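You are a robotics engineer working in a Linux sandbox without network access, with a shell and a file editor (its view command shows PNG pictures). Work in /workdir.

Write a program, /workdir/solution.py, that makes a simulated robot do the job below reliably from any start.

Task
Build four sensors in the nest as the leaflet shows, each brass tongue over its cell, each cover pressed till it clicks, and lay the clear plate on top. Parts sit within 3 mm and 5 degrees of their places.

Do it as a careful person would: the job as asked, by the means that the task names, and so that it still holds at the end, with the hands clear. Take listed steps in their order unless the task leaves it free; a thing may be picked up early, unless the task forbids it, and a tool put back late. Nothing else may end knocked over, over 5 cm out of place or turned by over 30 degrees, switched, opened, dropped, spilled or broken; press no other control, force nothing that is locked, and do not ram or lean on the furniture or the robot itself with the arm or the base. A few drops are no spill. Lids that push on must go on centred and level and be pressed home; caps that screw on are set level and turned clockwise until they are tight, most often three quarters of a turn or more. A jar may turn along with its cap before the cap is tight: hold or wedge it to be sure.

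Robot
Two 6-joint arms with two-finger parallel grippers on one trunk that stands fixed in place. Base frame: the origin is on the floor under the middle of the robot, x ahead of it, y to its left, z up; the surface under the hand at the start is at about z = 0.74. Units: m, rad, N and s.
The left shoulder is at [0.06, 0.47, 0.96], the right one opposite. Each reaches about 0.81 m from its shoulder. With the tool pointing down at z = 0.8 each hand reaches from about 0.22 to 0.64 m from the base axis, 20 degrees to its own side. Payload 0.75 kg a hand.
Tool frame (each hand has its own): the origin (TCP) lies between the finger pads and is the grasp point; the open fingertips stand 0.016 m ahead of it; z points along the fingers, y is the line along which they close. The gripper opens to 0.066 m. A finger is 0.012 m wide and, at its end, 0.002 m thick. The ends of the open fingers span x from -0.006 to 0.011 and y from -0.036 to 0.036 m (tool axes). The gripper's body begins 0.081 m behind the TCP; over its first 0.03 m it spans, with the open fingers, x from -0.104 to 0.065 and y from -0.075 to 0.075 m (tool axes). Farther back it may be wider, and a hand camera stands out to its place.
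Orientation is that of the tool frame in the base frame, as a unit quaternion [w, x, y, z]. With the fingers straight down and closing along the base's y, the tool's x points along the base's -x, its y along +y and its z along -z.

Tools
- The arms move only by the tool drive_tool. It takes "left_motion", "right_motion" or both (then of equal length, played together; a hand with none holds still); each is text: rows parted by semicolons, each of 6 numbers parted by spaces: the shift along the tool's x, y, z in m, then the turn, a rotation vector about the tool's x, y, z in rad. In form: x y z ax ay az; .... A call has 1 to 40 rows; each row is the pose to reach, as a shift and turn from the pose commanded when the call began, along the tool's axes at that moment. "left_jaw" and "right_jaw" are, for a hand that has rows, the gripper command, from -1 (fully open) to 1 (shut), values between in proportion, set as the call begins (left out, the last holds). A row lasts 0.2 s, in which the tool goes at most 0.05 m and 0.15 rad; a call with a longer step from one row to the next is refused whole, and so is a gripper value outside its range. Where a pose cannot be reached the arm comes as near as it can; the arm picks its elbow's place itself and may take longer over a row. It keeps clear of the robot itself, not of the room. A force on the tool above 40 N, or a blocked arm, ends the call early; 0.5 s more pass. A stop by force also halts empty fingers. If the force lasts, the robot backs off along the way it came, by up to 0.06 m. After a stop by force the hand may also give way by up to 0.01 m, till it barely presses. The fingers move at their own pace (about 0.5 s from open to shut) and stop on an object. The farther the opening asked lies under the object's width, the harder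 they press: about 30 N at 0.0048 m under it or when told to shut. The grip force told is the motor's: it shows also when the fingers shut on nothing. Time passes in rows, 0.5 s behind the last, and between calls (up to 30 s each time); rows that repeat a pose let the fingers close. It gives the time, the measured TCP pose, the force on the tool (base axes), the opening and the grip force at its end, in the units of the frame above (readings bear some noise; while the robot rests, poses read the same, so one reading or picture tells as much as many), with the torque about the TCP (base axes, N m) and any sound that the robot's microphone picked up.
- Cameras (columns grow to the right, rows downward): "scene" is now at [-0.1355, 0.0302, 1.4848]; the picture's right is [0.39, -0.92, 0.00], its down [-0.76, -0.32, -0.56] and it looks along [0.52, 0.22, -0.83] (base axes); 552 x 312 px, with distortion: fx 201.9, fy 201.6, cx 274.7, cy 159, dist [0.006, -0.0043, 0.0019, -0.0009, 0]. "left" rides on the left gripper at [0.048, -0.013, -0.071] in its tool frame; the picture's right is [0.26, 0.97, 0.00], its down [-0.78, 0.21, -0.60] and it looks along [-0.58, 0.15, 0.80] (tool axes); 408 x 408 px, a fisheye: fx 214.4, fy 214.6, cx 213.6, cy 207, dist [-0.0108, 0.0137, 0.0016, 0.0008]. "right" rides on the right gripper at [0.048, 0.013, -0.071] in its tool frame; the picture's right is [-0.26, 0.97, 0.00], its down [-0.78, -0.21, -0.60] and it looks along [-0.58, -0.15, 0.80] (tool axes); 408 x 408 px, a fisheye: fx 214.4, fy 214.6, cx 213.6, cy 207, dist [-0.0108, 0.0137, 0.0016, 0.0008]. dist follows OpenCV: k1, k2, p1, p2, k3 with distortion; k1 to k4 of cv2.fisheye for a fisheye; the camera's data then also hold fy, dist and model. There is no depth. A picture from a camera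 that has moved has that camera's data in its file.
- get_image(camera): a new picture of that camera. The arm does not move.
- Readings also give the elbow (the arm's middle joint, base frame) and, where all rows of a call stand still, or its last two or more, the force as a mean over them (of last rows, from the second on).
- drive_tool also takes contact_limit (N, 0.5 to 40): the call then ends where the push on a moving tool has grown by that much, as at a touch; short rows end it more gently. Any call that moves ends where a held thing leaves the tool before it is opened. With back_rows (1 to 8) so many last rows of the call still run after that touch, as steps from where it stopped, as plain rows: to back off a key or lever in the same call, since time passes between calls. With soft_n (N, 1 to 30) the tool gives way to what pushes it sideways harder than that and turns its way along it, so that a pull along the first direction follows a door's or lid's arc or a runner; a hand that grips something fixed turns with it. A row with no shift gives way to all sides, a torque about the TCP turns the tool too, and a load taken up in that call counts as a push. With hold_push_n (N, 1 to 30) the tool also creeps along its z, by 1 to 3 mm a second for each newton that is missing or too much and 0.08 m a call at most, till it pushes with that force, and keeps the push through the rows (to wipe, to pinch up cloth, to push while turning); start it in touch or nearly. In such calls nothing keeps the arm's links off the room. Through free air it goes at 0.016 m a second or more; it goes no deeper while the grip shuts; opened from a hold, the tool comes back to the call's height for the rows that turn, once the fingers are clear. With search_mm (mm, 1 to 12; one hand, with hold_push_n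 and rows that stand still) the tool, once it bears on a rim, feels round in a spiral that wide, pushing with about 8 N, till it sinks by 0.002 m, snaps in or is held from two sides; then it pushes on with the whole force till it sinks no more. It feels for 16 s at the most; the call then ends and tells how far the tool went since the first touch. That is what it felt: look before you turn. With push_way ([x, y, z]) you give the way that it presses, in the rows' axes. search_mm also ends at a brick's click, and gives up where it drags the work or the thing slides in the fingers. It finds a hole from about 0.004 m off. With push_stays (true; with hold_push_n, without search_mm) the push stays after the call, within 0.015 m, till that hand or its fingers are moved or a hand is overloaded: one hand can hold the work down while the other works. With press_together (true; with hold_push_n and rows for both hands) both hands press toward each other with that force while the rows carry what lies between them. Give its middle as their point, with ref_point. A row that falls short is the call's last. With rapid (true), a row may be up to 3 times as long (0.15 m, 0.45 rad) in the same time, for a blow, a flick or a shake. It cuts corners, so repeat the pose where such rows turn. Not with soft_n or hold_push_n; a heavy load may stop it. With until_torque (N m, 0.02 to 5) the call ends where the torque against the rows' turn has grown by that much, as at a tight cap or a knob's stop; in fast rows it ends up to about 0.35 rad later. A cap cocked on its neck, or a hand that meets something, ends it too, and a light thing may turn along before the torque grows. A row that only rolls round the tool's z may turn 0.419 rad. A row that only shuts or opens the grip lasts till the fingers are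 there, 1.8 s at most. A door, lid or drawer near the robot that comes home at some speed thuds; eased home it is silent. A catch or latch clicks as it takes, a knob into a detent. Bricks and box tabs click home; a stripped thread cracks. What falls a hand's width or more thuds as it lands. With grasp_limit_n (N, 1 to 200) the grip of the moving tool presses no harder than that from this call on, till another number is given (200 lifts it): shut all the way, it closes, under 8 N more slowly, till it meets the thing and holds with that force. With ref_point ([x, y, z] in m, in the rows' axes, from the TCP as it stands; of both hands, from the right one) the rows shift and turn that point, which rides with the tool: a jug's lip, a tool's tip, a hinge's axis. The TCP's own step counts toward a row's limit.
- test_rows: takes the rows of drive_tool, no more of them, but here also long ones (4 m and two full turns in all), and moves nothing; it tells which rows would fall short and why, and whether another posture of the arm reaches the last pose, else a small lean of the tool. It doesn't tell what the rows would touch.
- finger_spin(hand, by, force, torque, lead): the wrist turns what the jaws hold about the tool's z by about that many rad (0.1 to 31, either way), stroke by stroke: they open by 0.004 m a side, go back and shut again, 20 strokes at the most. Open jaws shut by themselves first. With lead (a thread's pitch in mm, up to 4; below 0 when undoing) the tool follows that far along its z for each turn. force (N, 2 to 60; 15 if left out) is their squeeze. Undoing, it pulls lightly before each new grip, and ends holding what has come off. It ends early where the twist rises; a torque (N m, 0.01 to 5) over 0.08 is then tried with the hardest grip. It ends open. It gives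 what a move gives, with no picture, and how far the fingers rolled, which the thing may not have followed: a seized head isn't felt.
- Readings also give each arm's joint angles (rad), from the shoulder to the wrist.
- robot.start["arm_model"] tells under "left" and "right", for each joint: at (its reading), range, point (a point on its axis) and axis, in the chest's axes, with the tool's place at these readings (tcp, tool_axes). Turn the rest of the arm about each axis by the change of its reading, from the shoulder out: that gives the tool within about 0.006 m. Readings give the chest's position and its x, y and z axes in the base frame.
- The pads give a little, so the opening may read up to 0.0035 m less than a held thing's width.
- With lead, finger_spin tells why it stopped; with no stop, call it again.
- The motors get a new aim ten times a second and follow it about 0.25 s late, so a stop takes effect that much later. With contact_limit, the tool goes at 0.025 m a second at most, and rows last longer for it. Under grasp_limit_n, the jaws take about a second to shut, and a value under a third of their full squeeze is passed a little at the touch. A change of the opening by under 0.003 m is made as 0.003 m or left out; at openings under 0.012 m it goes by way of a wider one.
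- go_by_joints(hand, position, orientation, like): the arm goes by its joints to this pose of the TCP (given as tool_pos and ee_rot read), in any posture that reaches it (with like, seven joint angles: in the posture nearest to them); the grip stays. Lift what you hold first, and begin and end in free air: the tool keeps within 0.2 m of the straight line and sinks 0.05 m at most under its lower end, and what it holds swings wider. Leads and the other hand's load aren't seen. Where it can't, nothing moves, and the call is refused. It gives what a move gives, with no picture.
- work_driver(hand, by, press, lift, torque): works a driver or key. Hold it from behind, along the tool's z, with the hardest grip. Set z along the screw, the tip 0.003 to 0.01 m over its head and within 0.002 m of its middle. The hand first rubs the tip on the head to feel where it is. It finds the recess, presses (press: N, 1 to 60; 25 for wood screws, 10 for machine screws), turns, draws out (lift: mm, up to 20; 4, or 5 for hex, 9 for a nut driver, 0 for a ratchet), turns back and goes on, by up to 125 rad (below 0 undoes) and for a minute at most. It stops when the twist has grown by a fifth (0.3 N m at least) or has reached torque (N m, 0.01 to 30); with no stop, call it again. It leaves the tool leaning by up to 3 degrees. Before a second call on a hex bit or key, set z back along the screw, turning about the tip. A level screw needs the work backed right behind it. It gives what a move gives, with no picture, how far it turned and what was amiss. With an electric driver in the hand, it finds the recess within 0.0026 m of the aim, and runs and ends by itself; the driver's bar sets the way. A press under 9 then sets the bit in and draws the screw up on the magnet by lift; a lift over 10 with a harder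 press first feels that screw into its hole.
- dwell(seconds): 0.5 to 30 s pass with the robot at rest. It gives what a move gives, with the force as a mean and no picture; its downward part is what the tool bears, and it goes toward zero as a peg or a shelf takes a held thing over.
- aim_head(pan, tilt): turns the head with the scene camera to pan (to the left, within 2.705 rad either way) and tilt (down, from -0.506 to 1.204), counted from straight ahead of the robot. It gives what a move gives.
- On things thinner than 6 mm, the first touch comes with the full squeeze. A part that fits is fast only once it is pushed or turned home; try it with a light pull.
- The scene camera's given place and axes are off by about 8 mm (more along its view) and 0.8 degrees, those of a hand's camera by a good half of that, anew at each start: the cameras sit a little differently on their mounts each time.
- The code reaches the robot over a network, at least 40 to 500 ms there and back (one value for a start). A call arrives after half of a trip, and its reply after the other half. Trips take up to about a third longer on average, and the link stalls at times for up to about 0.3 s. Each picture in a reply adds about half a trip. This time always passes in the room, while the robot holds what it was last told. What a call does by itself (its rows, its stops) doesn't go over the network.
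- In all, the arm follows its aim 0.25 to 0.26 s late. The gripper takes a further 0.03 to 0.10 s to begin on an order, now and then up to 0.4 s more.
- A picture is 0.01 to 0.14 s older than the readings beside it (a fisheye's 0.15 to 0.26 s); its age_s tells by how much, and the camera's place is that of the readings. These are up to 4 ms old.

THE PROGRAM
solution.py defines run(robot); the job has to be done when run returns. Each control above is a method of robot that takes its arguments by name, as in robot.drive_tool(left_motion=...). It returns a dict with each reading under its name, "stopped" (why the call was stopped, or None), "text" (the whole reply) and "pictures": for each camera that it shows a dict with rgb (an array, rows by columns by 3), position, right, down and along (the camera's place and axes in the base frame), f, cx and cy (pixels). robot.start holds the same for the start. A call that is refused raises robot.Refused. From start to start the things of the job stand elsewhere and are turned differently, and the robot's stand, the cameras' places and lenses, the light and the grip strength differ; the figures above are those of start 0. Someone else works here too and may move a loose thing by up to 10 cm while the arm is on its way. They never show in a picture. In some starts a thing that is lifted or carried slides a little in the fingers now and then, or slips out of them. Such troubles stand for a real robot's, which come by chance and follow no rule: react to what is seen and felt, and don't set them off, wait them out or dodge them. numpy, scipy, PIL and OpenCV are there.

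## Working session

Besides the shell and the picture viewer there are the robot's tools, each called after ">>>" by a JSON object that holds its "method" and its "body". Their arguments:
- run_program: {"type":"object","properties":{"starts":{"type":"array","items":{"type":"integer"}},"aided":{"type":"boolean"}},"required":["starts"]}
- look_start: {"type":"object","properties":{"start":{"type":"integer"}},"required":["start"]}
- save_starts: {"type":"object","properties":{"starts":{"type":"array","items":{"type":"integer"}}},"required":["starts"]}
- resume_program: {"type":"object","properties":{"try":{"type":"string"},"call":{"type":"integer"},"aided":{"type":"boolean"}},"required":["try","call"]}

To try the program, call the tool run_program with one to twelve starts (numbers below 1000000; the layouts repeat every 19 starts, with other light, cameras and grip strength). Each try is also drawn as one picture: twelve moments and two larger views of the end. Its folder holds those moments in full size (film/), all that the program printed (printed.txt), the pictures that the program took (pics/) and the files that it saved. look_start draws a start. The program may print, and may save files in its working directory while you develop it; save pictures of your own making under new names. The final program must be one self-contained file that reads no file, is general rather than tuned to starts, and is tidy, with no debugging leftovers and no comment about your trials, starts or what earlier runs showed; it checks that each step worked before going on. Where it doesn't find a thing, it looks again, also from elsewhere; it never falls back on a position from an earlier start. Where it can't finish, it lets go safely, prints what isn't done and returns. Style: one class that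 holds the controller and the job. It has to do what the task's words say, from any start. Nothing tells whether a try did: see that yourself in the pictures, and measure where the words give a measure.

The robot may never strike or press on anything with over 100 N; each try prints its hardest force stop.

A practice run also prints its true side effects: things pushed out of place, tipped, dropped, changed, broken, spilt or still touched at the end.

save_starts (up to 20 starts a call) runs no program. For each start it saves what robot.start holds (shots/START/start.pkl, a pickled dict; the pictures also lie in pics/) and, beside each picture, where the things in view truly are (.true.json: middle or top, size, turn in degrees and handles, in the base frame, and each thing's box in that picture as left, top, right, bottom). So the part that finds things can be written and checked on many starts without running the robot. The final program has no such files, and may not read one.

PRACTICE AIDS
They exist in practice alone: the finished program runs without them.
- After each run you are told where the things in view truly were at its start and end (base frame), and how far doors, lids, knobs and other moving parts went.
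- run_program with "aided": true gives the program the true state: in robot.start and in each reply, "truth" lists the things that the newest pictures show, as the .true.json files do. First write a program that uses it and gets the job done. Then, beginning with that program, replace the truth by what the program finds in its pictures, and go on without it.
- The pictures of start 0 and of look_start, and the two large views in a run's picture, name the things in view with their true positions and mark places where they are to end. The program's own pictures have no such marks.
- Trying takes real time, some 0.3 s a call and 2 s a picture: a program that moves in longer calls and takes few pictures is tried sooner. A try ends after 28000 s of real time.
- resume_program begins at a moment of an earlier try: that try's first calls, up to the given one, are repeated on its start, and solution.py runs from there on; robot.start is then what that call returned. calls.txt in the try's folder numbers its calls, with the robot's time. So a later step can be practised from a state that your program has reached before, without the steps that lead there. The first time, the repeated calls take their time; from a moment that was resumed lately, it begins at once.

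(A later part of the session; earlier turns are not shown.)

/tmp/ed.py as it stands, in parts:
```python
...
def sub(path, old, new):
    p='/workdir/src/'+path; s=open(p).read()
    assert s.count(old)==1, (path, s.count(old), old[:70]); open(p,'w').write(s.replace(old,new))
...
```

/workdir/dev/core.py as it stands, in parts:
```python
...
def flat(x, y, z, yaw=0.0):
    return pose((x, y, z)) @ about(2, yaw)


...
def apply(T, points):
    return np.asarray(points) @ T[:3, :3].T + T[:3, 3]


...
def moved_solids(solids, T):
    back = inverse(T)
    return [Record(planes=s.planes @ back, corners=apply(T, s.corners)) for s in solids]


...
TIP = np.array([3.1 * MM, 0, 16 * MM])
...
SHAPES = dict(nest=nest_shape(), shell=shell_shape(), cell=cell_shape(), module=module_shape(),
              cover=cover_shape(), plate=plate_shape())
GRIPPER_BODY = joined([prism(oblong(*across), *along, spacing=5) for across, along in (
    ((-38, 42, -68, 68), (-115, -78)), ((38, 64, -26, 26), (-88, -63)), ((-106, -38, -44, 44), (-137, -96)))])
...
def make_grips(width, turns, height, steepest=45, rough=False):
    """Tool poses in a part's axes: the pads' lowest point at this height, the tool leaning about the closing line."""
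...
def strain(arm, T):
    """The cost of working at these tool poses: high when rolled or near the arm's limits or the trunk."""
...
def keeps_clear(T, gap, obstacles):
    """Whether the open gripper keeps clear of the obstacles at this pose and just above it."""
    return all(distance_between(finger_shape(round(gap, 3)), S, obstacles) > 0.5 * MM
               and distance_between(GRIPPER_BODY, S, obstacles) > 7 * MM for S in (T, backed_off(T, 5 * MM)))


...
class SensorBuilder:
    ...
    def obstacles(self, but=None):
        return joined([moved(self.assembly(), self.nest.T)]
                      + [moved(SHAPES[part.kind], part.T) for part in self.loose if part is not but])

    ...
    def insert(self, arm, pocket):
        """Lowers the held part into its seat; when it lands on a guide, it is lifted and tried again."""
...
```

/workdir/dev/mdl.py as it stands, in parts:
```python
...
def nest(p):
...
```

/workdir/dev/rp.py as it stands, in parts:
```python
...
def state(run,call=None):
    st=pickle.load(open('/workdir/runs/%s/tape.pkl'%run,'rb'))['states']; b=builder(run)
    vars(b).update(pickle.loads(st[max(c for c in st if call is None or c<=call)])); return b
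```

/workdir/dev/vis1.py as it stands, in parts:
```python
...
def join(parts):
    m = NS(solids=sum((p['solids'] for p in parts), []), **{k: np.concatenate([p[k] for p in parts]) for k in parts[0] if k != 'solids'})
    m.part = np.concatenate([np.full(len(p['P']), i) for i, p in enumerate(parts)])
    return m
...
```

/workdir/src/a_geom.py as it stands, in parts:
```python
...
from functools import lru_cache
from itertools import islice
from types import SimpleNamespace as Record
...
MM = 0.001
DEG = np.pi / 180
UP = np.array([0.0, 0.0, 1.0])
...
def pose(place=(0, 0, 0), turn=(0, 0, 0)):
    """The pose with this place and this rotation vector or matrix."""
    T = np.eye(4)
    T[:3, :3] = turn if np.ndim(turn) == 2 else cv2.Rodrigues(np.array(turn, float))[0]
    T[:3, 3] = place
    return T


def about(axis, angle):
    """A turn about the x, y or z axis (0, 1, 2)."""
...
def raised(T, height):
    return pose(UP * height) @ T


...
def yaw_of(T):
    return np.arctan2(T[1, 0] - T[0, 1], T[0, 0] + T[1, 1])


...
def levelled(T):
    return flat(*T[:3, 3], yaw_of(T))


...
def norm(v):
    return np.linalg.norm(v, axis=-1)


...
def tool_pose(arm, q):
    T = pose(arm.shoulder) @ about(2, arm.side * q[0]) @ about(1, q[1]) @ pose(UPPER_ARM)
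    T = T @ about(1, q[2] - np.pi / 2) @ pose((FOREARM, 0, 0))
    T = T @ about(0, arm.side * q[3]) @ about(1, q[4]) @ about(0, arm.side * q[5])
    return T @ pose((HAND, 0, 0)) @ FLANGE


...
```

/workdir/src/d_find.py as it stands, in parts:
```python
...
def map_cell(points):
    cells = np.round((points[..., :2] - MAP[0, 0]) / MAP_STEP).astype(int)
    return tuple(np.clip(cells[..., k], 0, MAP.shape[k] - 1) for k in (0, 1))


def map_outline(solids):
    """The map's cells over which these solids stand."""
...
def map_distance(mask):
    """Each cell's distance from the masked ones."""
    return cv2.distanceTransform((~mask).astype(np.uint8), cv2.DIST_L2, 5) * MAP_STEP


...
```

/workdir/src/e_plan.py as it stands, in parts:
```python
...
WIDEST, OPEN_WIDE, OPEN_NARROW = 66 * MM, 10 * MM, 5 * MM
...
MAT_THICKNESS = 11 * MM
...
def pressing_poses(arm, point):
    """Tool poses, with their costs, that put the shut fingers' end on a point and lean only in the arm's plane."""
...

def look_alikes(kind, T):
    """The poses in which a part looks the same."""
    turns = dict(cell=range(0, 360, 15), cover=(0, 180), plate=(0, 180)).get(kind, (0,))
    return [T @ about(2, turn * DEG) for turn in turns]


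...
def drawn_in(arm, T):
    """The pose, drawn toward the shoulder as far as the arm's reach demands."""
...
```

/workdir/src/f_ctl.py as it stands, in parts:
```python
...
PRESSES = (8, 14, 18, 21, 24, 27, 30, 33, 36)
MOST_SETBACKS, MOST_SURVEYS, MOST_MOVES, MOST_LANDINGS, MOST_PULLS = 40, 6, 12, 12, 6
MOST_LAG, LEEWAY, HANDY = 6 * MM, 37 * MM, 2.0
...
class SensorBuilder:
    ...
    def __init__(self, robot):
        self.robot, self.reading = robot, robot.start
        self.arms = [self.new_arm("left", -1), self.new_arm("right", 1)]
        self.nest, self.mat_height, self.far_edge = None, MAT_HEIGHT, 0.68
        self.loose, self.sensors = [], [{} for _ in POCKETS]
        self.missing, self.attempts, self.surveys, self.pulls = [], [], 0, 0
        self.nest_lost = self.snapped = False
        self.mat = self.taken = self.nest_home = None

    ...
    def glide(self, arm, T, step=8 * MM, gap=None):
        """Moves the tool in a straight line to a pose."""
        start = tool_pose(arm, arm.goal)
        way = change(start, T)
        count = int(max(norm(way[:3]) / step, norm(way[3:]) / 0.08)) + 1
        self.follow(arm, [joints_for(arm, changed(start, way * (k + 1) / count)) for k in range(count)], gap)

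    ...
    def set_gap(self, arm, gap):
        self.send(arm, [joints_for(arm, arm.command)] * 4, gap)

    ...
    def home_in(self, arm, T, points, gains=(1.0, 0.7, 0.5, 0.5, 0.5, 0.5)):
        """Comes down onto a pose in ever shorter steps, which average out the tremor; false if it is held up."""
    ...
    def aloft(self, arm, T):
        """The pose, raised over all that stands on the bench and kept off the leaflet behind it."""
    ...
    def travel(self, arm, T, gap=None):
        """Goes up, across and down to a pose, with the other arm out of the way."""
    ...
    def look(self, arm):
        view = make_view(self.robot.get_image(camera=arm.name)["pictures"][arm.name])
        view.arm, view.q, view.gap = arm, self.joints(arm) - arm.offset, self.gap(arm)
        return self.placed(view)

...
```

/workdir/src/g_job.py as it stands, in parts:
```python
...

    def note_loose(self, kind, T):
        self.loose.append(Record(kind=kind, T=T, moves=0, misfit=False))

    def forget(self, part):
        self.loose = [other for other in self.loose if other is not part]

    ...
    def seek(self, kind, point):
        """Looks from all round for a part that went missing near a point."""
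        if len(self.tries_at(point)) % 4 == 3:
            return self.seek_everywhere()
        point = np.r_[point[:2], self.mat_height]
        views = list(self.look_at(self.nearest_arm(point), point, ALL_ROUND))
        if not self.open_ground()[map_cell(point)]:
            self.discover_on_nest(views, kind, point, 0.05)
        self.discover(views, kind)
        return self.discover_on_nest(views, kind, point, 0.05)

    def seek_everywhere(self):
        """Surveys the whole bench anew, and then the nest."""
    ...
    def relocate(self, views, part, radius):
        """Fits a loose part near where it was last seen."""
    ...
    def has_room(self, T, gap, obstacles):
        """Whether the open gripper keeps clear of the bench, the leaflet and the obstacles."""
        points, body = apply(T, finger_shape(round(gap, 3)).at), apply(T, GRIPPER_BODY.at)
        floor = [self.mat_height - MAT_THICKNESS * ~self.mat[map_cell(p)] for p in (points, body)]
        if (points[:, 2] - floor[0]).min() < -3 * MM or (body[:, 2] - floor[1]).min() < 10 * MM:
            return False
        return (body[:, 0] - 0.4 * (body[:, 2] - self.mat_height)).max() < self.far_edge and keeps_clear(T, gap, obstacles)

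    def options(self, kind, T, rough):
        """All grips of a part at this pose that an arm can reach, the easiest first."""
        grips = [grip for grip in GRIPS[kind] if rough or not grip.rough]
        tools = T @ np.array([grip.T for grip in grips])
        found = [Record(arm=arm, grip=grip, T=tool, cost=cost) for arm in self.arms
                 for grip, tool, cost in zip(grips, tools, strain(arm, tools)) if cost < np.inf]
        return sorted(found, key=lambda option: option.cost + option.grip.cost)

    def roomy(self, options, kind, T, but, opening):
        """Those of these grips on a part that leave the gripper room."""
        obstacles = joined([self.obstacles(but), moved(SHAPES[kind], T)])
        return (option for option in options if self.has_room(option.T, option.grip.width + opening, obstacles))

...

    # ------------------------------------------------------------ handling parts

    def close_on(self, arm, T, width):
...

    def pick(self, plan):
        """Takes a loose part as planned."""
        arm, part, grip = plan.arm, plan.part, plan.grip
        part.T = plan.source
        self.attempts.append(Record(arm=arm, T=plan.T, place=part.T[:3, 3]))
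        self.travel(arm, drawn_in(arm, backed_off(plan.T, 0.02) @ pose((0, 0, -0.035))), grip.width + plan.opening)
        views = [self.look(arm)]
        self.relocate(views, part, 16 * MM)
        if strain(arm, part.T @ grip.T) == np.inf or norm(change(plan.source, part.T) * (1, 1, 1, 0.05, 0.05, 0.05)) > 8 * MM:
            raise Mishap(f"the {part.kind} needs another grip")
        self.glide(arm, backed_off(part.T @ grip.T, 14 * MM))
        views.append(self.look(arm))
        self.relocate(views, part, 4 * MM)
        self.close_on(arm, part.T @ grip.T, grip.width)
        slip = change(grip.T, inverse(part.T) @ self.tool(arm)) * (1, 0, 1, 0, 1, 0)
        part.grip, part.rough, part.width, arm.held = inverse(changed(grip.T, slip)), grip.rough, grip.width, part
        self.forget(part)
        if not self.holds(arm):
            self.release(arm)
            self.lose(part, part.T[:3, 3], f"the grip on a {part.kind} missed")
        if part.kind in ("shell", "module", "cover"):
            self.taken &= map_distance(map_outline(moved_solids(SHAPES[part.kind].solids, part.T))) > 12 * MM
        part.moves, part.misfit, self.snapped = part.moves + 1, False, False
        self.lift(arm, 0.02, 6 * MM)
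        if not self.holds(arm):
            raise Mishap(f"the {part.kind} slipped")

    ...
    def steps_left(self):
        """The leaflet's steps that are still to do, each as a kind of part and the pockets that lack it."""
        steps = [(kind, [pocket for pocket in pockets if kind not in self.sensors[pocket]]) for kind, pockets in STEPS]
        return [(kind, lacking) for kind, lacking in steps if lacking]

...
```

```bash
cd /workdir && cat src/c_vis.py src/d_find.py
```

```text
# ---------------------------------------------------------------- fitting shapes to pictures
# A view is a hand camera's picture with the camera's pose T, the picture's colour gradients and a
# mask (free) of the pixels that the gripper itself doesn't cover.

CONTRAST = np.array([[1 / 3, 1 / 3, 1 / 3], [1.5, -1.5, 0], [0.75, 0.75, -1.5]], np.float32)


def make_view(picture):
    view = Record(rgb=picture["rgb"], focal=np.array([picture["f"], picture["fy"]]),
                  centre=np.array([picture["cx"], picture["cy"]]), bend=np.array(picture["dist"]), T=np.eye(4))
    smooth = cv2.GaussianBlur(view.rgb.astype(np.float32), (0, 0), 0.6)
    view.slopes = [cv2.Sobel(smooth, cv2.CV_32F, 1 - k, k, scale=1 / 8) for k in (0, 1)]
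    rows, columns = np.indices(view.rgb.shape[:2])
    view.lit = np.hypot(columns - view.centre[0], rows - view.centre[1]) < 1.11 * view.focal[0]
    view.free, view.blurred, view.colours = view.lit, {}, colour_classes(view.rgb)
    return view


def to_pixels(view, points):
    """Where points given in the camera's axes show in its fisheye picture."""
    radius = np.maximum(norm(points[..., :2]), 1e-12)
    angle = np.arctan2(radius, points[..., 2])
    scale = angle * np.polyval([*view.bend[::-1], 1], angle ** 2) / radius
    return points[..., :2] * scale[..., None] * view.focal + view.centre


def project(view, points):
    return to_pixels(view, apply(inverse(view.T), points))


def on_plane(view, pixels, z):
    """Where the rays through these pixels meet the level plane at height z."""
    way = (np.asarray(pixels, float) - view.centre) / view.focal
    angle = bent = norm(way)
    for _ in range(8):
        angle = bent / np.polyval([*view.bend[::-1], 1], np.minimum(angle, 1.2) ** 2)
    rays = np.concatenate([unit(way) * np.sin(angle)[..., None], np.cos(angle)[..., None]], -1) @ view.T[:3, :3].T
    return view.T[:3, 3] + rays * ((z - view.T[2, 3]) / np.minimum(rays[..., 2:], -0.02))


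def sample(image, pixels, how=cv2.INTER_LINEAR):
    pixels = np.asarray(pixels, np.float32)
    grid = pixels.reshape(-1, pixels.shape[-2], 2)
    return cv2.remap(image, grid, None, how).reshape(pixels.shape[:-1] + image.shape[2:])


def is_free(view, pixels):
    return sample(view.free.astype(np.uint8), pixels, cv2.INTER_NEAREST) > 0


def silhouette(view, solids, margin):
    """The mask of the pixels that these solids cover, widened by some pixels."""
    mask = np.zeros(view.free.shape, np.uint8)
    for solid in solids:
        points = apply(inverse(view.T), solid.corners)
        hull = cv2.convexHull((points[:, :2] / np.maximum(points[:, 2:], 2 * MM)).astype(np.float32))[:, 0]
        rays = unit(ring(hull, 1.0))
        outline = rays[:, None] + (np.roll(rays, -1, 0) - rays)[:, None] * np.linspace(0, 1, 12)[:, None]
        cv2.fillPoly(mask, [np.round(to_pixels(view, outline.reshape(-1, 3))).astype(np.int32)], 1)
    return cv2.dilate(mask, cv2.getStructuringElement(cv2.MORPH_ELLIPSE, (2 * margin + 1,) * 2)) > 0


def hidden(points, eye, solids):
    """Which points the solids hide from the eye."""
    covered = np.zeros(len(points), bool)
    distance, way = norm(eye - points), unit(eye - points)
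    for solid in solids:
        middle = solid.corners.mean(0)
        near = np.flatnonzero(way @ unit(eye - middle) > np.sqrt(max(
            1 - (norm(solid.corners - middle).max() / norm(eye - middle)) ** 2, 0)) - 1e-4)
        height = points[near] @ solid.planes[:, :3].T + solid.planes[:, 3] + 0.05 * MM
        rate = way[near] @ solid.planes[:, :3].T
        meets = -height / np.where(np.abs(rate) < 1e-9, 1e-9, rate)
        enters = np.where(rate < 0, meets, 0).max(1, initial=0)
        leaves = np.minimum(np.where(rate >= 0, meets, 9).min(1), distance[near])
        covered[near] |= leaves - enters > 0.4 * MM
    return covered


def edges_in_view(view, shape, T, others=()):
    """The indices and weights of the shape's edge points that should show."""
    eye = apply(inverse(T), view.T[:3, 3])
    first, second = (((eye - shape.at) * face).sum(1) > 0 for face in (shape.face, shape.other))
    weight = np.where(first != second, shape.rim, (first & second) * shape.crease)
    i = np.flatnonzero(weight > 0)
    i = i[is_free(view, project(view, apply(T, shape.at[i])))]
    i = i[~hidden(shape.at[i], eye, shape.solids)]
    i = i[~hidden(apply(T, shape.at[i]), view.T[:3, 3], others)]
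    return i, weight[i]


def edge_pixels(view, shape, T, i):
    """Each edge point's pixel, outward normal there, length in pixels, and how its pixel moves with it."""
    seen = inverse(view.T) @ T
    points = apply(seen, shape.at[i])
    pixels = to_pixels(view, points)
    rate = (to_pixels(view, points[:, None] + 1e-5 * seen[:3, :3].T) - pixels[:, None]) * 1e5
    along, outward = (np.einsum("ni,nij->nj", way[i], rate) for way in (shape.way, shape.out))
    normal = unit(along)[:, ::-1] * (-1, 1)
    normal *= np.where((normal * outward).sum(1) < 0, -1, 1)[:, None]
    return pixels, normal, norm(along) * shape.length[i], rate


def edge_strength(slopes, pixels, normal, tint, how):
    """How strong an edge across the normal each pixel shows, and how well it runs the right way."""
    right, down = (sample(slope, pixels, how) for slope in slopes)
    across = right * normal[..., :1] + down * normal[..., 1:]
    size, askew = norm(across @ CONTRAST.T), norm((down * normal[..., :1] - right * normal[..., 1:]) @ CONTRAST.T)
    strength = np.where(tint.any(-1), np.maximum((across * tint).sum(-1), 0), size)
    return strength, size ** 2 / (size ** 2 + 2 * askew ** 2 + 1e-6)


def match_edges(view, shape, T, i, reach):
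    """How far along its normal each point finds its edge, how clear that is, and how the pose moves it."""
    pixels, normal, length, rate = edge_pixels(view, shape, T, i)
    steps = np.arange(-reach - 0.5, reach + 0.75, 0.5)
    strength, aligned = edge_strength(view.slopes, pixels[:, None] + steps[:, None] * normal[:, None],
                                      normal[:, None], shape.tint[i, None], cv2.INTER_CUBIC)
    before, here, after = strength[:, :-2], strength[:, 1:-1], strength[:, 2:]
    clear = here / (here + 6) * aligned[:, 1:-1] * (here >= before) * (here > after) * (here > 1.5)
    best = np.arange(len(i)), (clear * np.exp(-(steps[1:-1] / reach) ** 2)).argmax(1)
    curve = np.minimum(before[best] - 2 * here[best] + after[best], -1e-6)
    offset = steps[best[1] + 1] + 0.25 * np.clip((before[best] - after[best]) / curve, -1, 1)
    pull = np.einsum("nij,nj->ni", rate, normal)
    return offset, clear[best], np.minimum(length, 4) / 3, np.c_[pull, np.cross(shape.at[i], pull)]


def spread(shift, lift, tilt, yaw):
    """The covariance of a pose with these deviations along and about its level and upright axes."""
    return np.diag(np.array([shift, shift, lift, tilt, tilt, yaw]) ** 2)


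def fit(views, shape, T, cov, reaches=(4, 3, 2, 2), expected=None, others=(), slack=0.0):
    """Refines the pose T, expected with covariance cov; each camera may be off by slack."""
    expected, prior, size = T if expected is None else expected, np.linalg.inv(cov), 6 + 3 * len(views)
    for turn, reach in enumerate(reaches):
        if turn in (0, 2):
            shown = [edges_in_view(view, shape, T, others) for view in views]
            if sum(len(i) for i, _ in shown) < 8:
                return Record(T=T, cov=cov, score=0.0, amount=0.0)
            shifts = np.zeros(size - 6)
        rows = []
        for k, (view, (i, weight)) in enumerate(zip(views, shown)):
            if len(i):
                own = slice(3 * k, 3 * k + 3)
                offset, clear, share, rate = match_edges(view, shape, T @ pose(shifts[own]), i, reach)
                extra = np.zeros((len(i), size - 6))
                extra[:, own] = rate[:, :3]
                rows.append(np.c_[offset, clear, share * weight, rate, extra])
        offset, clear, weight, *_ = (table := np.vstack(rows)).T
        J, step = table[:, 3:], np.zeros(size)
        hold = np.eye(size) / max(slack, 1e-7) ** 2
        hold[:6, :6] = prior
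        for k in range(5):
            trust = weight * clear / (1 + ((offset - J @ step) / max(0.5, reach / (1.5 + k))) ** 2) ** 2
            trust = trust / max(0.5, reach / 4) ** 2
            system = J.T @ (J * trust[:, None]) + hold
            step = np.linalg.solve(system, J.T @ (trust * offset) - hold @ np.r_[change(expected, T), shifts])
        T, shifts = changed(T, step[:6]), shifts + step[6:]
    score = (weight * clear * np.exp(-(offset - J @ step) ** 2 / 0.8)).sum() / weight.sum()
    return Record(T=T, cov=np.linalg.inv(system)[:6, :6], score=score, amount=weight.sum())


def grid(*axes):
    """All combinations of (half range, step) along some axes."""
    ticks = [np.arange(-round(half / step), round(half / step) + 1) * step for half, step in axes]
    return np.stack(np.meshgrid(*ticks), -1).reshape(-1, len(axes))


def sweep(view, shape, T, shifts, blur, others=()):
    """The edge strength under the shape's outline for each of these shifts (in base axes) of its pose."""
    i, weight = edges_in_view(view, shape, T, others)
    if len(i) < 8:
        return np.zeros(len(shifts))
    if blur not in view.blurred:
        view.blurred[blur] = [cv2.GaussianBlur(s * view.free[..., None], (0, 0), blur) * (1 + blur) for s in view.slopes]
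    _, normal, length, _ = edge_pixels(view, shape, T, i)
    total = np.cumsum(weight * np.minimum(length, 4))
    pick = np.searchsorted(total, (np.arange(100) + 0.5) / 100 * total[-1])
    pixels = project(view, apply(T, shape.at[i[pick]]) + shifts[:, None])
    strength, aligned = edge_strength(view.blurred[blur], pixels, normal[pick], shape.tint[i[pick]], cv2.INTER_LINEAR)
    return (strength / (strength + 10) * aligned).mean(1)


def search(view, shape, poses, shifts, blur=1.5, keep=3, others=()):
    """The few best, clearly different, among all these poses with all these shifts."""
    scores = np.array([sweep(view, shape, T, shifts, blur, others) for T in poses])
    marks, found, outlines = shape.at[::max(1, len(shape.at) // 12)], [], []
    for k in np.argsort(-scores.ravel())[:200]:
        T = pose(shifts[k % len(shifts)]) @ poses[k // len(shifts)]
        outline = project(view, apply(T, marks))
        if all(norm(outline - other).mean() > 2.5 * blur for other in outlines):
            found.append(T)
            outlines.append(outline)
            if len(found) == keep:
                break
    return found


def best_of(fits):
    return max(fits, key=lambda result: result.score, default=Record(score=0.0, amount=0.0))


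# ---------------------------------------------------------------- finding things by colour

MAT_HEIGHT = 0.75
CLEAR_SIGHT = np.array([-np.sin(0.22), 0, np.cos(0.22)])
SURVEY = ((0.46, 0.44, -1.57, 0), (0.46, 0.24, -1.57, 0), (0.46, 0.04, -1.57, 0),
          (0.58, 0.14, 0, 0), (0.58, 0.36, 0, 0), (0.36, 0.34, 0, 0), (0.35, 0.08, 0.4, 0))
CALIBRATION_VIEWS = ((0.2, -2.2, 0.1), (0.17, -1.0, 0.55), (0.17, 0.1, 0.0), (0.17, 1.1, 0.55), (0.2, 2.3, 0.1))
ALL_ROUND = ((0.2, -1.8, 0.0), (0.2, 0.0, 0.0), (0.2, 1.8, 0.0), (0.17, 0.0, 0.45))
CLOSE_VIEWS = ((0.12, 1.6, 0.35), (0.12, -1.6, 0.35), (0.12, 0.0, 0.6))


def whiten(cov):
    return np.linalg.inv(np.linalg.cholesky(cov))


def red_marks(view, z):
    """The middles of the red patches on the plane at height z that are as large as the nest's arrows."""
    r, g, b = np.moveaxis(cv2.GaussianBlur(view.rgb.astype(np.float32), (0, 0), 0.8), -1, 0)
    red = (r - 2 * g + b > 0.1 * (r + g + b) + 6) & (r > 1.25 * g) & (r > b) & view.free
    marks = []
    for outline in cv2.findContours(red.astype(np.uint8), cv2.RETR_EXTERNAL, cv2.CHAIN_APPROX_NONE)[0]:
        points = on_plane(view, outline[:, 0], z)
        moments = cv2.moments((points[:, :2] / MM).astype(np.float32))
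        if 50 < moments["m00"] < 450 and norm(points - view.T[:3, 3]).max() < 0.42:
            marks.append((moments["m00"], np.array([moments["m10"], moments["m01"], 0]) / moments["m00"] * MM + z * UP))
    return [middle for _, middle in sorted(marks, key=lambda m: -m[0])[:6]]


MAT, WOOD, GREEN, BRASS, GREY, BLACK, GLARE = range(7)
HUES = np.array([[-0.55, 0.0], [0.25, -0.38], [-0.55, -0.62], [0.2, -0.95], [0.0, 0.02]], np.float32)


def colour_classes(rgb):
    """Each pixel's colour class, after balancing the picture's cast and brightness on the mat."""
    smooth = cv2.GaussianBlur(rgb.astype(np.float32), (0, 0), 0.8) + 6
    hue, light = np.log(smooth[..., ::2] / smooth[..., 1:2]), smooth[..., 1]
    teal = (hue[..., 0] < -0.25) & (hue[..., 1] - hue[..., 0] > 0.25) & (light > 50)
    level = 150
    if teal.sum() > 1000:
        hue, level = hue + np.clip(HUES[MAT] - np.median(hue[teal], 0), -0.15, 0.15) * (0.6, 1), np.median(light[teal])
    classes = norm(hue[..., None, :] - HUES).argmin(-1).astype(np.uint8)
    classes[(light < 0.6 * level) & ((classes == GREY) | (light < 0.22 * level))] = BLACK
    classes[smooth.min(-1) > 215] = GLARE
    return classes


def patch(x0, x1, y0, y1, z, *colours):
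    """Points on a top face, with the colour classes that it may show."""
    points = grid((0.5, 0.25), (0.5, 0.25)) * (x1 - x0, y1 - y0) + ((x0 + x1) / 2, (y0 + y1) / 2)
    return ring(points, z) * MM, colours


# For each kind of part: how many there are; the height at which it usually rests over the mat; the
# step and the reach of a search; the turn after which it looks the same and the step of the turns
# tried; the blob that betrays it (height, inner and outer radius, worth of each colour class); its paint.
KINDS = dict(
    plate=Record(sure=0.33, count=1, rest=8 * MM, grain=3 * MM, reach=9 * MM, period=180, turn=3,
                 blob=(30, 12, 30, {BLACK: 1}),
                 paint=[patch(-8, 8, -8, 8, 34, BLACK), patch(24, 100, -30, 30, 12, MAT, GREY, WOOD, GLARE),
                        patch(-100, -24, -30, 30, 12, MAT, GREY, WOOD, GLARE)]),
    shell=Record(sure=0.33, count=4, rest=0, grain=4 * MM, reach=24 * MM, period=360, turn=10,
                 blob=(8, 15, 50, {BLACK: 1, GREY: 0.6, BRASS: 1}),
                 paint=[patch(-21, -14, -3.5, 3.5, FLOOR, BRASS, WOOD, GLARE), patch(7, 22, -8, 8, FLOOR, BLACK, GREY),
                        patch(-7, -2, -11, 11, FLOOR, BLACK, GREY)]),
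    cover=Record(sure=0.55, count=4, rest=0, grain=4 * MM, reach=24 * MM, period=180, turn=10,
                 blob=(11, 15, 46, {GREY: 1, GLARE: 0.9, BLACK: 0.7}),
                 paint=[patch(x - 6, x + 6, -11, 11, 12, GREY, GLARE, BLACK) for x in (-19, 19)]),
    module=Record(sure=0.3, count=4, rest=0, grain=2.2 * MM, reach=11 * MM, period=360, turn=15,
                  blob=(5, 12, 28, {GREEN: 1.6, BRASS: 1, GLARE: 0.5, GREY: 0.2}),
                  paint=[patch(-10, 10, y - 0.5, y + 0.5, 5.1, GREEN, GLARE) for y in (-9.3, 9.3)]
                  + [patch(-25, -14, -1, 1, 6, BRASS, WOOD, GLARE)]),
    cell=Record(sure=0.5, count=4, rest=8 * MM, grain=2 * MM, reach=10 * MM, period=1, turn=1,
                blob=(12, 10, 21, {GREY: 1, GLARE: 1, BLACK: 1, WOOD: 0.9}),
                paint=[patch(-7, 7, -7, 7, 5, GREY, GLARE, BLACK, WOOD)]))

MAP_STEP = 2 * MM
MAP = np.stack(np.meshgrid(np.arange(0.2, 0.76, MAP_STEP), np.arange(-0.64, 0.64, MAP_STEP), indexing="ij"), -1)
LEVEL = [np.eye(4)]
TILTS, SLIGHT_TILTS = ([about(2, way) @ about(0, angle * DEG) @ about(2, -way)
                        for angle in angles for way in np.arange(8) * np.pi / 4] for angles in ((22, 45), (3, 9)))


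def sharpness(view, points):
    """How finely a view shows a level surface at these points, in pixels per square mm."""
    way = view.T[:3, 3] - points
    upright = way[..., 2] / norm(way)
    return (view.focal[0] * MM / norm(way)) ** 2 * upright * (upright > 0.45) * is_free(view, project(view, points))


def colour_map(views, z):
    """The share of each colour class on the level plane at height z; all zero where no view shows it."""
    points = np.dstack([MAP, np.full(MAP.shape[:2], z)])
    shares = np.zeros(MAP.shape[:2] + (GLARE + 1,), np.float32)
    for view in views:
        fine = sharpness(view, points)
        classes = sample(view.colours, project(view, points), cv2.INTER_NEAREST)
        shares += np.eye(GLARE + 1, dtype=np.float32)[classes] * (fine ** 2 * (fine > 0.2))[..., None]
    return shares / np.maximum(shares.sum(-1, keepdims=True), 1e-9)


def map_cell(points):
    cells = np.round((points[..., :2] - MAP[0, 0]) / MAP_STEP).astype(int)
    return tuple(np.clip(cells[..., k], 0, MAP.shape[k] - 1) for k in (0, 1))


def map_outline(solids):
    """The map's cells over which these solids stand."""
    mask = np.zeros(MAP.shape[:2], np.uint8)
    for solid in solids:
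        cells = np.round((solid.corners[:, :2] - MAP[0, 0]) / MAP_STEP)[:, ::-1].astype(np.int32)
        cv2.fillConvexPoly(mask, cv2.convexHull(cells), 1)
    return mask > 0


def map_distance(mask):
    """Each cell's distance from the masked ones."""
    return cv2.distanceTransform((~mask).astype(np.uint8), cv2.DIST_L2, 5) * MAP_STEP


def mat_outline(shares):
    """The map's cells inside the mat's edge."""
    teal = cv2.morphologyEx((shares[..., MAT] > 0.6).astype(np.uint8), cv2.MORPH_OPEN, np.ones((7, 7), np.uint8))
    box = cv2.boxPoints(cv2.minAreaRect(cv2.findNonZero(teal)))
    return cv2.fillConvexPoly(np.zeros_like(teal), np.round(box).astype(np.int32), 1) > 0


def blobs(views, kind, ground, allowed):
    """The places where the colours hint at a part of this kind, the likeliest first."""
    height, inner, outer, worth = KINDS[kind].blob
    value = colour_map(views, ground + height * MM) @ np.array([worth.get(c, 0) for c in range(GLARE + 1)], np.float32)
    distance = norm(grid((outer + 4, 2), (outer + 4, 2))).reshape(2 * round(outer / 2 + 2) + 1, -1)
    core, halo = distance <= inner, np.abs(distance - outer) <= 4
    response = cv2.filter2D(value * allowed, -1, core / core.sum()) - 0.8 * cv2.filter2D(value * allowed, -1, halo / halo.sum())
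    places = []
    while response.max() > 0.15 and len(places) < 14:
        place = MAP[np.unravel_index(response.argmax(), response.shape)]
        places.append(np.r_[place, ground + height * MM])
        response[norm(MAP - place) < outer * MM] = 0
    return places


def paint_match(views, kind, T):
    """The share of a part's patches that show their colours."""
    shares = []
    for points, colours in KINDS[kind].paint:
        pixels = [(view, project(view, apply(T, points))) for view in views]
        seen = np.concatenate([sample(view.colours, p, cv2.INTER_NEAREST)[is_free(view, p)] for view, p in pixels])
        shares.append(np.isin(seen, colours).mean() if len(seen) else 0.7)
    return np.mean(shares)


def judged(result, views, kind):
    """Weighs a fit's score by the part's colours, and lowers it if the part is only seen edge on."""
    facing = np.array([unit(view.T[:3, 3] - result.T[:3, 3]) @ result.T[:3, 2] for view in views])
    paint = paint_match([view for view, f in zip(views, facing) if f >= facing.max() - 0.3], kind, result.T)
    result.score *= (0.3 + 0.7 * paint) * np.clip(facing.max() / (0.55 if kind == "cell" else 0.3), 0, 1) ** 2
    return result


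def identify(views, kind, place, ground, tilts):
    """The best fit of a part of this kind round a place, in the views that show it best."""
    traits, shape = KINDS[kind], SHAPES[kind]
    around = place + ring(circle(traits.blob[2] * 0.7 * MM, sides=8), 0)
    worth = [sharpness(view, around).mean() * (sharpness(view, around) > 0).mean() ** 2 for view in views]
    views = [views[k] for k in np.argsort(worth)[::-1][:3] if worth[k] > 0.3 * max(worth)]
    upright = tilts is LEVEL
    middle = pose(-UP * (place[2] - ground - traits.rest))
    poses = [pose(place) @ tilt @ about(2, yaw * DEG) @ middle for tilt in tilts
             for yaw in np.arange(0, traits.period, traits.turn * (1 if upright else 1.5))]
    cov = spread(10 * MM, 6 * MM, 0.02 if upright else 0.3, 0.2)
    fits = []
    for view in views[:2 if upright else 1]:
        sight = place - view.T[:3, 3]
        steps = grid((traits.reach, traits.grain), (traits.reach, traits.grain), (10 * MM * (norm(sight) < 0.17), 10 * MM))
        shifts = steps * (1, 1, 0) + steps[:, 2:] * sight / sight[2]
        blur = round(0.55 * traits.grain * view.focal[0] / norm(sight) * 2) / 2
        for T in search(view, shape, poses, shifts, blur, 2 if upright else 6):
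            T = fit([view], shape, T, cov, (2 * blur + 2, 2 * blur + 1, blur + 2, 3)).T
            along = grid((16 * MM, 2 * MM)) * unit(T[:3, 3] - view.T[:3, 3])
            T = pose(along[sum(sweep(other, shape, T, along, 2.0) for other in views).argmax()]) @ T
            fits.append(judged(fit(views, shape, T, cov, (6, 4, 3, 2, 2), slack=2 * MM), views, kind))
    for view in views:
        view.blurred.clear()
    return best_of(fits)
```

View /workdir/runs/022_start12/film.png

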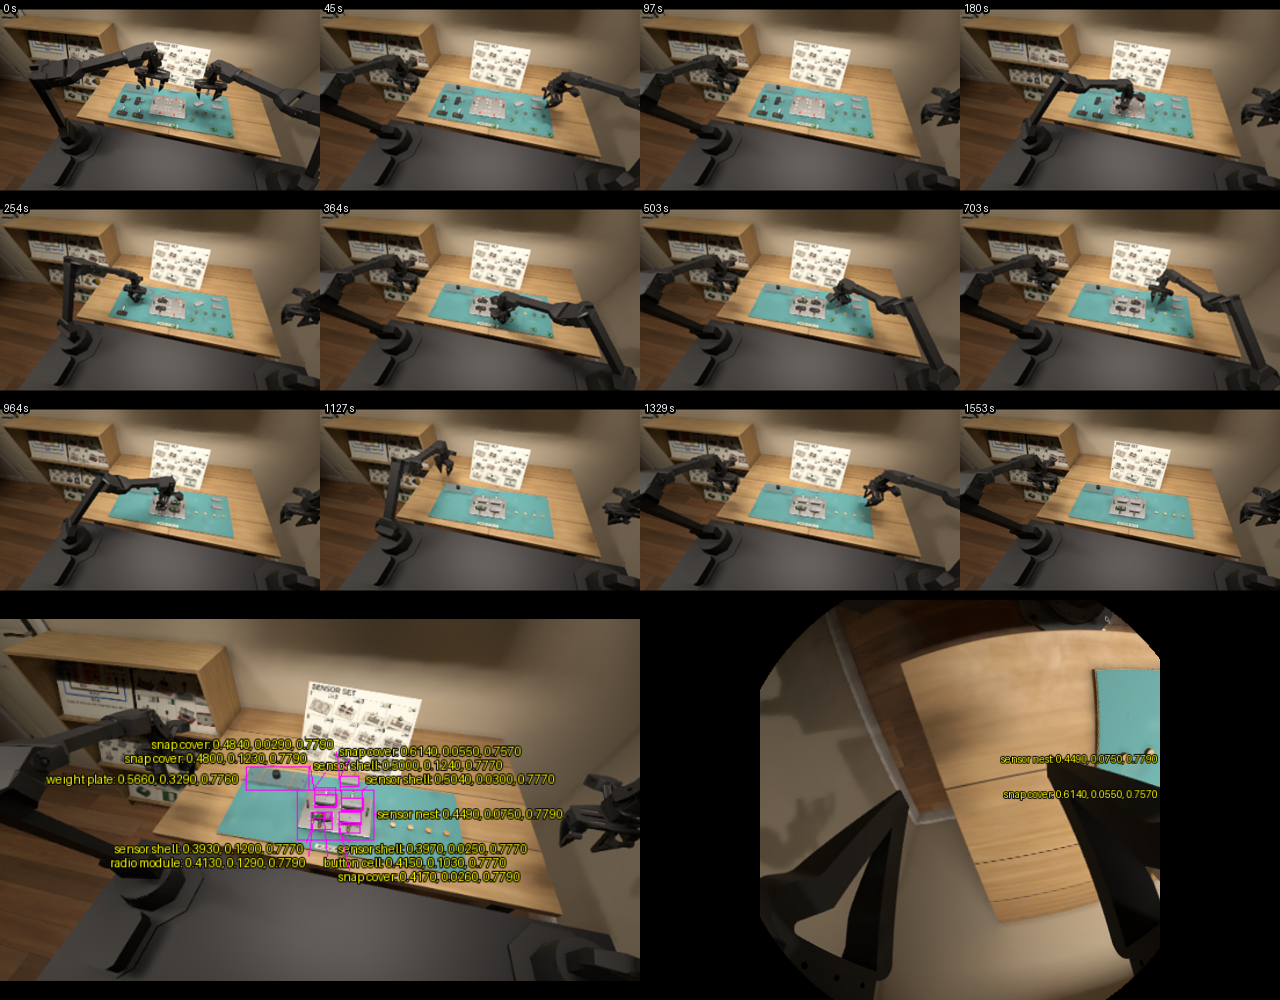

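```bash
cd /workdir && cat > tmp/q.py <<'E'
import sys; sys.path.insert(0,'/workdir/dev')
from rp import *
for run in ('022_start12','022_start3'):
    b=state(run,9999); part=[p for p in b.loose if p.kind=='cover'][0]
    print(run,[ (a.name,a.offset) for a in b.arms], b.far_edge, b.mat_height)
    for arm in b.arms:
        for turn in (0,22,30,40,50,90,130,140,150,158,180,202,210,220,230,270,310,320,330,338):
            gs=make_grips(42,(turn,),3.5,55,rough=True)
            T=part.T@np.array([g.T for g in gs]); c=strain(arm,T)
            ok=[k for k in range(len(gs)) if c[k]<np.inf]
            if ok:
                over=[((lambda body:(body[:,0]-0.4*(body[:,2]-b.mat_height)).max()-b.far_edge)(apply(T[k],GRIPPER_BODY.at))) for k in ok]
                clear=[keeps_clear(T[k],0.06,b.obstacles(part)) for k in ok]
                low=[apply(T[k],GRIPPER_BODY.at)[:,2].min()-b.mat_height for k in ok]
                print(' ',arm.name,turn,' '.join('%d:%.1f/%d/%s/%d'%(-55+5*k,c[k],o*1e3,'ok' if cl else 'X',lo*1e3) for k,o,cl,lo in zip(ok,over,clear,low)))
E
python3 tmp/q.py
```

```text
022_start12 [('left', array([ 0.0346,  0.0013,  0.0041, -0.0762, -0.029 , -0.0205])), ('right', array([ 0.0131,  0.0024, -0.0005, -0.0473,  0.0043,  0.0022]))] 0.6470000000000004 0.7495564998311588
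  left 22 -55:1.1/-15/X/-23 -50:0.4/-17/X/-10
  left 30 -55:3.5/-31/X/-23 -50:1.8/-33/X/-10 -45:0.8/-30/X/3 -40:0.2/-27/X/16
  left 40 -45:3.8/-42/X/2 -40:1.5/-38/X/16 -35:0.6/-34/X/29
  left 202 50:0.3/-17/X/6 55:1.0/-15/X/-2
  left 210 40:0.0/-27/X/22 45:0.6/-30/X/14 50:1.6/-33/X/6 55:3.2/-31/X/-2
  left 220 40:0.8/-38/X/22 45:3.2/-42/X/14
  left 230 35:0.1/-43/X/30 40:1.8/-49/X/22
022_start3 [('left', array([-0.0017, -0.0033,  0.0093,  0.0195,  0.0102,  0.0097])), ('right', array([ 0.0108, -0.0052,  0.0161, -0.0455,  0.0171,  0.0281]))] 0.6370000000000003 0.7489077118361652
  right 90 -35:1.7/-58/ok/30 -30:0.5/-49/ok/43 -25:0.6/-40/ok/56 -20:0.7/-31/ok/68
  right 130 -55:6.3/-37/ok/-21 -50:3.2/-36/ok/-8 -45:1.7/-33/ok/4 -40:0.9/-30/ok/18 -35:0.2/-26/ok/31 -30:0.2/-22/ok/44 -25:0.3/-17/ok/56 -20:0.4/-13/ok/69
  right 140 -55:2.1/-17/ok/-21 -50:0.9/-19/ok/-8 -45:0.3/-21/ok/4 -40:0.1/-20/ok/18 -35:0.1/-17/ok/31 -30:0.1/-14/ok/44 -25:0.2/-11/ok/56 -20:0.6/-8/ok/69
  right 150 -55:0.9/2/ok/-21 -50:0.4/0/ok/-8 -45:0.2/-2/ok/4 -40:0.1/-4/ok/18 -35:0.1/-6/ok/31 -30:0.1/-8/ok/44 -25:0.4/-7/ok/57
  right 158 -45:0.1/11/ok/4 -40:0.1/8/ok/18
  right 270 20:0.1/-13/ok/54 25:0.0/-26/ok/47 30:0.0/-41/ok/39 35:1.1/-55/ok/31
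  right 310 20:0.2/-12/ok/54 25:0.0/-17/ok/47 30:0.0/-21/ok/39 35:0.1/-25/ok/31 40:0.7/-29/ok/23 45:1.5/-33/ok/15 50:2.9/-36/ok/7 55:5.9/-37/ok/-1
  right 320 25:0.0/-11/ok/47 30:0.0/-14/ok/39 35:0.0/-17/ok/31 40:0.1/-20/ok/23 45:0.3/-21/ok/15 50:0.8/-19/ok/7 55:2.0/-17/ok/-1
  right 330 30:0.1/-8/ok/39 35:0.0/-6/ok/31 40:0.1/-5/ok/23 45:0.2/-3/ok/15 50:0.4/0/ok/7 55:0.9/2/ok/-1
  right 338 40:0.1/7/ok/23 45:0.1/10/ok/15
```

```bash
cd /workdir && cat dev/ed.py && cat > tmp/e1.py <<'E'
import sys; sys.path.insert(0,'/workdir/dev')
from ed import *
sub('e_plan.py','''def look_alikes(kind, T):''','''def shoves(kind, T):
    """Pushes on a part's sides: the point pushed, the way out from it, the finger's way and where the part ends."""
    half = SHAPES[kind].solids[0].corners.max(0) * (1, 1, 0)
    gyration = (0.6 * norm(half)) ** 2
    for side, aside, slant, length in product(range(4), (-0.65, 0, 0.65), (-0.5, 0, 0.5), (0.022, 0.04)):
        facing, after = about(2, side * np.pi / 2), T
        point, way = apply(facing, (1, aside, 0)) * half, -length * (levelled(T) @ facing @ about(2, slant))[:3, 0]
        for _ in range(10):
            step = way @ after[:3, :3] * (0.1, 0.1, 0)
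            slide = (gyration * step + point * (point @ step)) / (gyration + point @ point)
            after = after @ pose(slide, np.cross(point, slide) / gyration)
        yield Record(point=apply(T, point), out=(levelled(T) @ facing)[:3, 0], way=way, after=after)


def look_alikes(kind, T):''')
sub('a_geom.py','from itertools import islice','from itertools import islice, product')
sub('g_job.py','''    def note_loose(self, kind, T):''','''    def ground(self, points):
        return self.mat_height - MAT_THICKNESS * ~self.mat[map_cell(points)]

    def vacate(self, part):
        """Notes that the mat under a part will be bare once the part is gone; under a cell there stays a post."""
        if part.kind in ("shell", "module", "cover"):
            self.taken &= map_distance(map_outline(moved_solids(SHAPES[part.kind].solids, part.T))) > 12 * MM

    def note_loose(self, kind, T):''')
sub('g_job.py','''        floor = [self.mat_height - MAT_THICKNESS * ~self.mat[map_cell(p)] for p in (points, body)]
        if (points[:, 2] - floor[0]).min() < -3 * MM or (body[:, 2] - floor[1]).min() < 10 * MM:''',
'''        if (points[:, 2] - self.ground(points)).min() < -3 * MM or (body[:, 2] - self.ground(body)).min() < 10 * MM:''')
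sub('g_job.py','''        if part.kind in ("shell", "module", "cover"):
            self.taken &= map_distance(map_outline(moved_solids(SHAPES[part.kind].solids, part.T))) > 12 * MM
        part.moves''','''        self.vacate(part)
        part.moves''')
sub('g_job.py','''    # ------------------------------------------------------------ handling parts
''','''    def shoving_pose(self, part, push):
        """An arm and a pose from which its shut fingers can make this push, or None."""
        others, everything = self.obstacles(but=part), self.obstacles()
        for distance in np.arange(8, 21, 4) * MM:
            start = push.point + distance * push.out
            start[2] = max(self.ground(start), self.ground(start + push.way)) + 3 * MM
            way = push.way - (distance - 8 * MM) * push.out
            ways = sorted(((strain(arm, np.array([T, pose(way) @ T])).max() + cost, arm, T) for arm in self.arms
                           for T, cost in pressing_poses(arm, start)), key=lambda option: option[0])
            for cost, arm, T in ways[:12]:
                if (cost < 4 and start[0] < self.far_edge + 5 * MM and self.has_room(pose(-3 * MM * push.out) @ T, 0.0, everything)
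                        and self.has_room(pose(way) @ T, 0.0, others)):
                    return Record(part=part, arm=arm, T=T, way=way, after=push.after)
        return None

    def plan_shove(self, part):
        """The push that best brings a part which no grip can take to where one can, or None."""
        self.vacate(part)
        room = map_distance(self.taken & self.mat | map_outline(self.obstacles(but=part).solids))
        rated = []
        for push in shoves(part.kind, part.T):
            outline = apply(push.after, SHAPES[part.kind].at)
            if room[map_cell(outline)].min() > 4 * MM and outline[:, 0].max() < self.far_edge:
                grips = self.roomy(self.options(part.kind, push.after, True)[:40], part.kind, push.after, part, OPEN_WIDE)
                afar = min(norm(push.after[:3, 3] - arm.shoulder) for arm in self.arms)
                rated.append((50 * afar - len(list(islice(grips, 8))) + 8 * self.ground(outline).std() / MAT_THICKNESS, push))
        rated.sort(key=lambda pair: pair[0])
        return next(filter(None, (self.shoving_pose(part, push) for _, push in rated)), None)

    # ------------------------------------------------------------ handling parts
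''')
sub('g_job.py','''    def pick(self, plan):''','''    def shove(self, kind):
        """Pushes a part of this kind that lies where no grip can take it; tells whether it did."""
        stuck = [part for part in self.loose if part.kind == kind and part.T[2, 3] < self.nest.T[2, 3] - 2 * MM
                 and not any(self.roomy(self.options(kind, part.T, True), kind, part.T, part, OPEN_NARROW))]
        plan = next(filter(None, map(self.plan_shove, stuck)), None) if self.shoves < MOST_SHOVES else None
        if plan is None:
            return False
        arm, part, before = plan.arm, plan.part, plan.part.T
        self.shoves += 1
        self.travel(arm, self.aloft(arm, plan.T), WIDEST)
        self.relocate([self.look(arm)], part, 16 * MM)
        T = drawn_in(arm, pose(part.T[:3, 3] - before[:3, 3]) @ plan.T)
        self.set_gap(arm, 0.0)
        self.glide(arm, raised(T, 18 * MM))
        self.home_in(arm, T, TIP[None], (1.0, 0.7, 0.5))
        self.glide(arm, drawn_in(arm, pose(plan.way) @ tool_pose(arm, arm.goal)), 3 * MM)
        self.glide(arm, drawn_in(arm, pose(UP * 0.025 - 0.2 * plan.way) @ tool_pose(arm, arm.goal)))
        self.forget(part)
        self.seek(kind, plan.after[:3, 3])
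        return True

    def pick(self, plan):''')
sub('g_job.py','''            return self.seek_everywhere()
        self.pick(plan)''','''            return self.shove(kind) or self.seek_everywhere()
        self.pick(plan)''')
sub('f_ctl.py','MOST_LANDINGS, MOST_PULLS = 40, 6, 12, 12, 6','MOST_LANDINGS, MOST_PULLS, MOST_SHOVES = 40, 6, 12, 12, 6, 8')
sub('f_ctl.py','self.surveys, self.pulls = [], [], 0, 0','self.surveys, self.pulls, self.shoves = [], [], 0, 0, 0')
E
python3 tmp/e1.py && python3 dev/build.py dev/hooks.py && cat > dev/tshove.py <<'E'
import sys; sys.path.insert(0,'/workdir/dev')
from rp import *
for a in sys.argv[1:]:
    run,c=a.split(':'); b=state(run,int(c)); kind=b.steps_left()[0][0]
    for part in b.loose:
        if part.kind!=kind: continue
        for k in range(4):
            t0=time.time(); p=b.plan_shove(part)
            if not p: print(a,'NONE',time.time()-t0); break
            print(a,part.T[:3,3],'yaw %d'%(yaw_of(part.T)/DEG),p.arm.name,'tip',apply(p.T,TIP),'z',p.T[:3,2],'way',p.way,'after',p.after[:3,3],'yaw %d'%(yaw_of(p.after)/DEG),'%.1fs'%(time.time()-t0))
            part.T=p.after; n=len(list(b.roomy(b.options(kind,part.T,True),kind,part.T,part,OPEN_WIDE))); print('   grips',n)
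            if n: break
E
python3 dev/tshove.py 022_start12:9999 022_start3:9999
```

```text
import sys
def sub(path, old, new):
    p='/workdir/src/'+path; s=open(p).read()
    assert s.count(old)==1, (path, s.count(old), old[:70]); open(p,'w').write(s.replace(old,new))
def between(path, start, end, new):
    p='/workdir/src/'+path; s=open(p).read(); i=s.index(start); j=s.index(end,i+1); assert s.count(start)==1,(start,s.count(start)); open(p,'w').write(s[:i]+new+s[j:])
1949 lines
022_start12:9999 [0.6156 0.053  0.7469] yaw 90 left tip [0.6267 0.1016 0.7526] z [ 0.4019 -0.2613 -0.8776] way [-0.0191 -0.0391 -0.    ] after [0.6043 0.0163 0.7469] yaw 102 4.7s
   grips 0
022_start12:9999 [0.6043 0.0163 0.7469] yaw 102 right tip [ 0.6174 -0.0289  0.7556] z [ 0.5052  0.3998 -0.7648] way [-0.0152  0.0206 -0.    ] after [0.5985 0.0339 0.7467] yaw 88 3.2s
   grips 0
022_start12:9999 [0.5985 0.0339 0.7467] yaw 88 left tip [0.6108 0.0821 0.7526] z [ 0.392  -0.276  -0.8776] way [-0.0111 -0.0231 -0.    ] after [0.5911 0.0138 0.7467] yaw 94 5.3s
   grips 0
022_start12:9999 [0.5911 0.0138 0.7467] yaw 94 right tip [ 0.6085 -0.0275  0.7556] z [ 0.5014  0.4045 -0.7648] way [-0.0218  0.0335 -0.    ] after [0.5771 0.0495 0.7464] yaw 82 2.4s
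   grips 0
022_start3:9999 [ 0.6043 -0.1322  0.7459] yaw 107 right tip [ 0.6358 -0.1213  0.7542] z [ 0.4101  0.2484 -0.8776] way [-0.0419 -0.0133 -0.    ] after [ 0.5662 -0.1443  0.7459] yaw 107 1.3s
   grips 18
```

```bash
cd /workdir && cat > tmp/q.py <<'E'
import sys; sys.path.insert(0,'/workdir/dev')
from rp import *
b=state('022_start12',9999); part=[p for p in b.loose if p.kind=='cover'][0]
print(b.nest.T[:3,3],yaw_of(b.nest.T)/DEG,[(p.kind,p.T[:3,3]) for p in b.loose])
for x in (0.59,0.615):
  print('x',x)
  for y in np.arange(0.16,-0.1,-0.03):
    row=[]
    for yaw in range(0,180,15):
        T=flat(x,y,0.747,yaw*DEG); o=b.options('cover',T,True)
        row.append('%2d/%2d'%(len(list(b.roomy(o,'cover',T,part,OPEN_NARROW))),len(o)))
    print('%5.2f'%y,' '.join(row))
E
python3 tmp/q.py
```

```text
[0.4484 0.0728 0.7646] -88.56894324449878 [('plate', array([0.5675, 0.3267, 0.7556])), ('cover', array([0.6156, 0.053 , 0.7469]))]
x 0.59
 0.16 31/56 21/45 17/39  7/14  0/ 0  8/14 25/39 35/49 39/54 41/51 30/43 31/48
 0.13 17/45 14/36  6/12  1/ 8  0/ 0  6/10 16/24 22/37 32/44 33/45 16/37 21/45
 0.10  9/30  4/20  1/ 8  0/ 0  0/ 0  5/ 7  3/14 16/29 15/33 16/38 15/36 12/36
 0.07  3/19  0/ 8  0/ 0  0/ 0  0/ 0  0/ 0  4/ 8  7/19  8/21 11/29  8/31  6/23
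 0.04  0/10  0/ 3  0/ 0  0/ 0  0/ 0  0/ 0  0/ 4  2/13  2/13  1/19  1/22  0/11
 0.01  0/ 2  0/ 2  0/ 5  1/ 1  3/ 6  0/ 0  0/ 0  0/ 4  0/ 7  0/ 5  1/10  0/ 7
-0.02  0/ 4  3/ 8  9/10  6/11  8/ 9  4/ 7  0/ 1  0/ 0  0/ 2  0/ 2  0/ 3  0/ 0
-0.05  6/14 11/15 18/23 18/22 15/16 11/13  4/ 6  0/ 0  0/ 0  0/ 0  0/ 0  0/ 5
-0.08 14/21 23/28 25/28 29/32 23/26 18/20  7/ 9  1/ 3  0/ 0  0/ 0  1/ 5  7/ 9
x 0.615
 0.16 19/41 18/33  4/16  1/ 8  0/ 0  0/ 7  7/12 20/33 24/40 33/45 26/36 28/42
 0.13 13/28  7/20  1/ 8  0/ 0  0/ 0  0/ 0  5/ 9 16/23 18/28 28/35 20/31 15/34
 0.10  6/18  1/ 8  0/ 3  0/ 0  0/ 0  0/ 0  4/ 6 10/16  9/18 15/28 10/25  6/24
 0.07  0/11  0/ 4  0/ 0  0/ 0  0/ 0  0/ 0  1/ 2  1/ 9  5/10  3/20  2/20  1/11
 0.04  0/ 3  0/ 0  0/ 0  0/ 0  0/ 0  0/ 0  0/ 0  0/ 3  0/ 6  1/ 8  1/ 8  0/ 6
 0.01  0/ 0  0/ 0  0/ 0  0/ 1  0/ 0  0/ 0  0/ 0  0/ 0  0/ 1  0/ 3  0/ 4  0/ 0
-0.02  0/ 0  1/ 3  3/ 3  3/ 3  3/ 4  0/ 0  0/ 0  0/ 0  0/ 0  0/ 0  0/ 0  0/ 0
-0.05  2/ 4  4/ 7  8/10  8/10  6/ 7  2/ 4  0/ 0  0/ 0  0/ 0  0/ 0  0/ 0  0/ 0
-0.08  8/13 14/15 15/19 17/20 12/13  8/11  2/ 4  0/ 0  0/ 0  0/ 0  0/ 0  4/ 6
```

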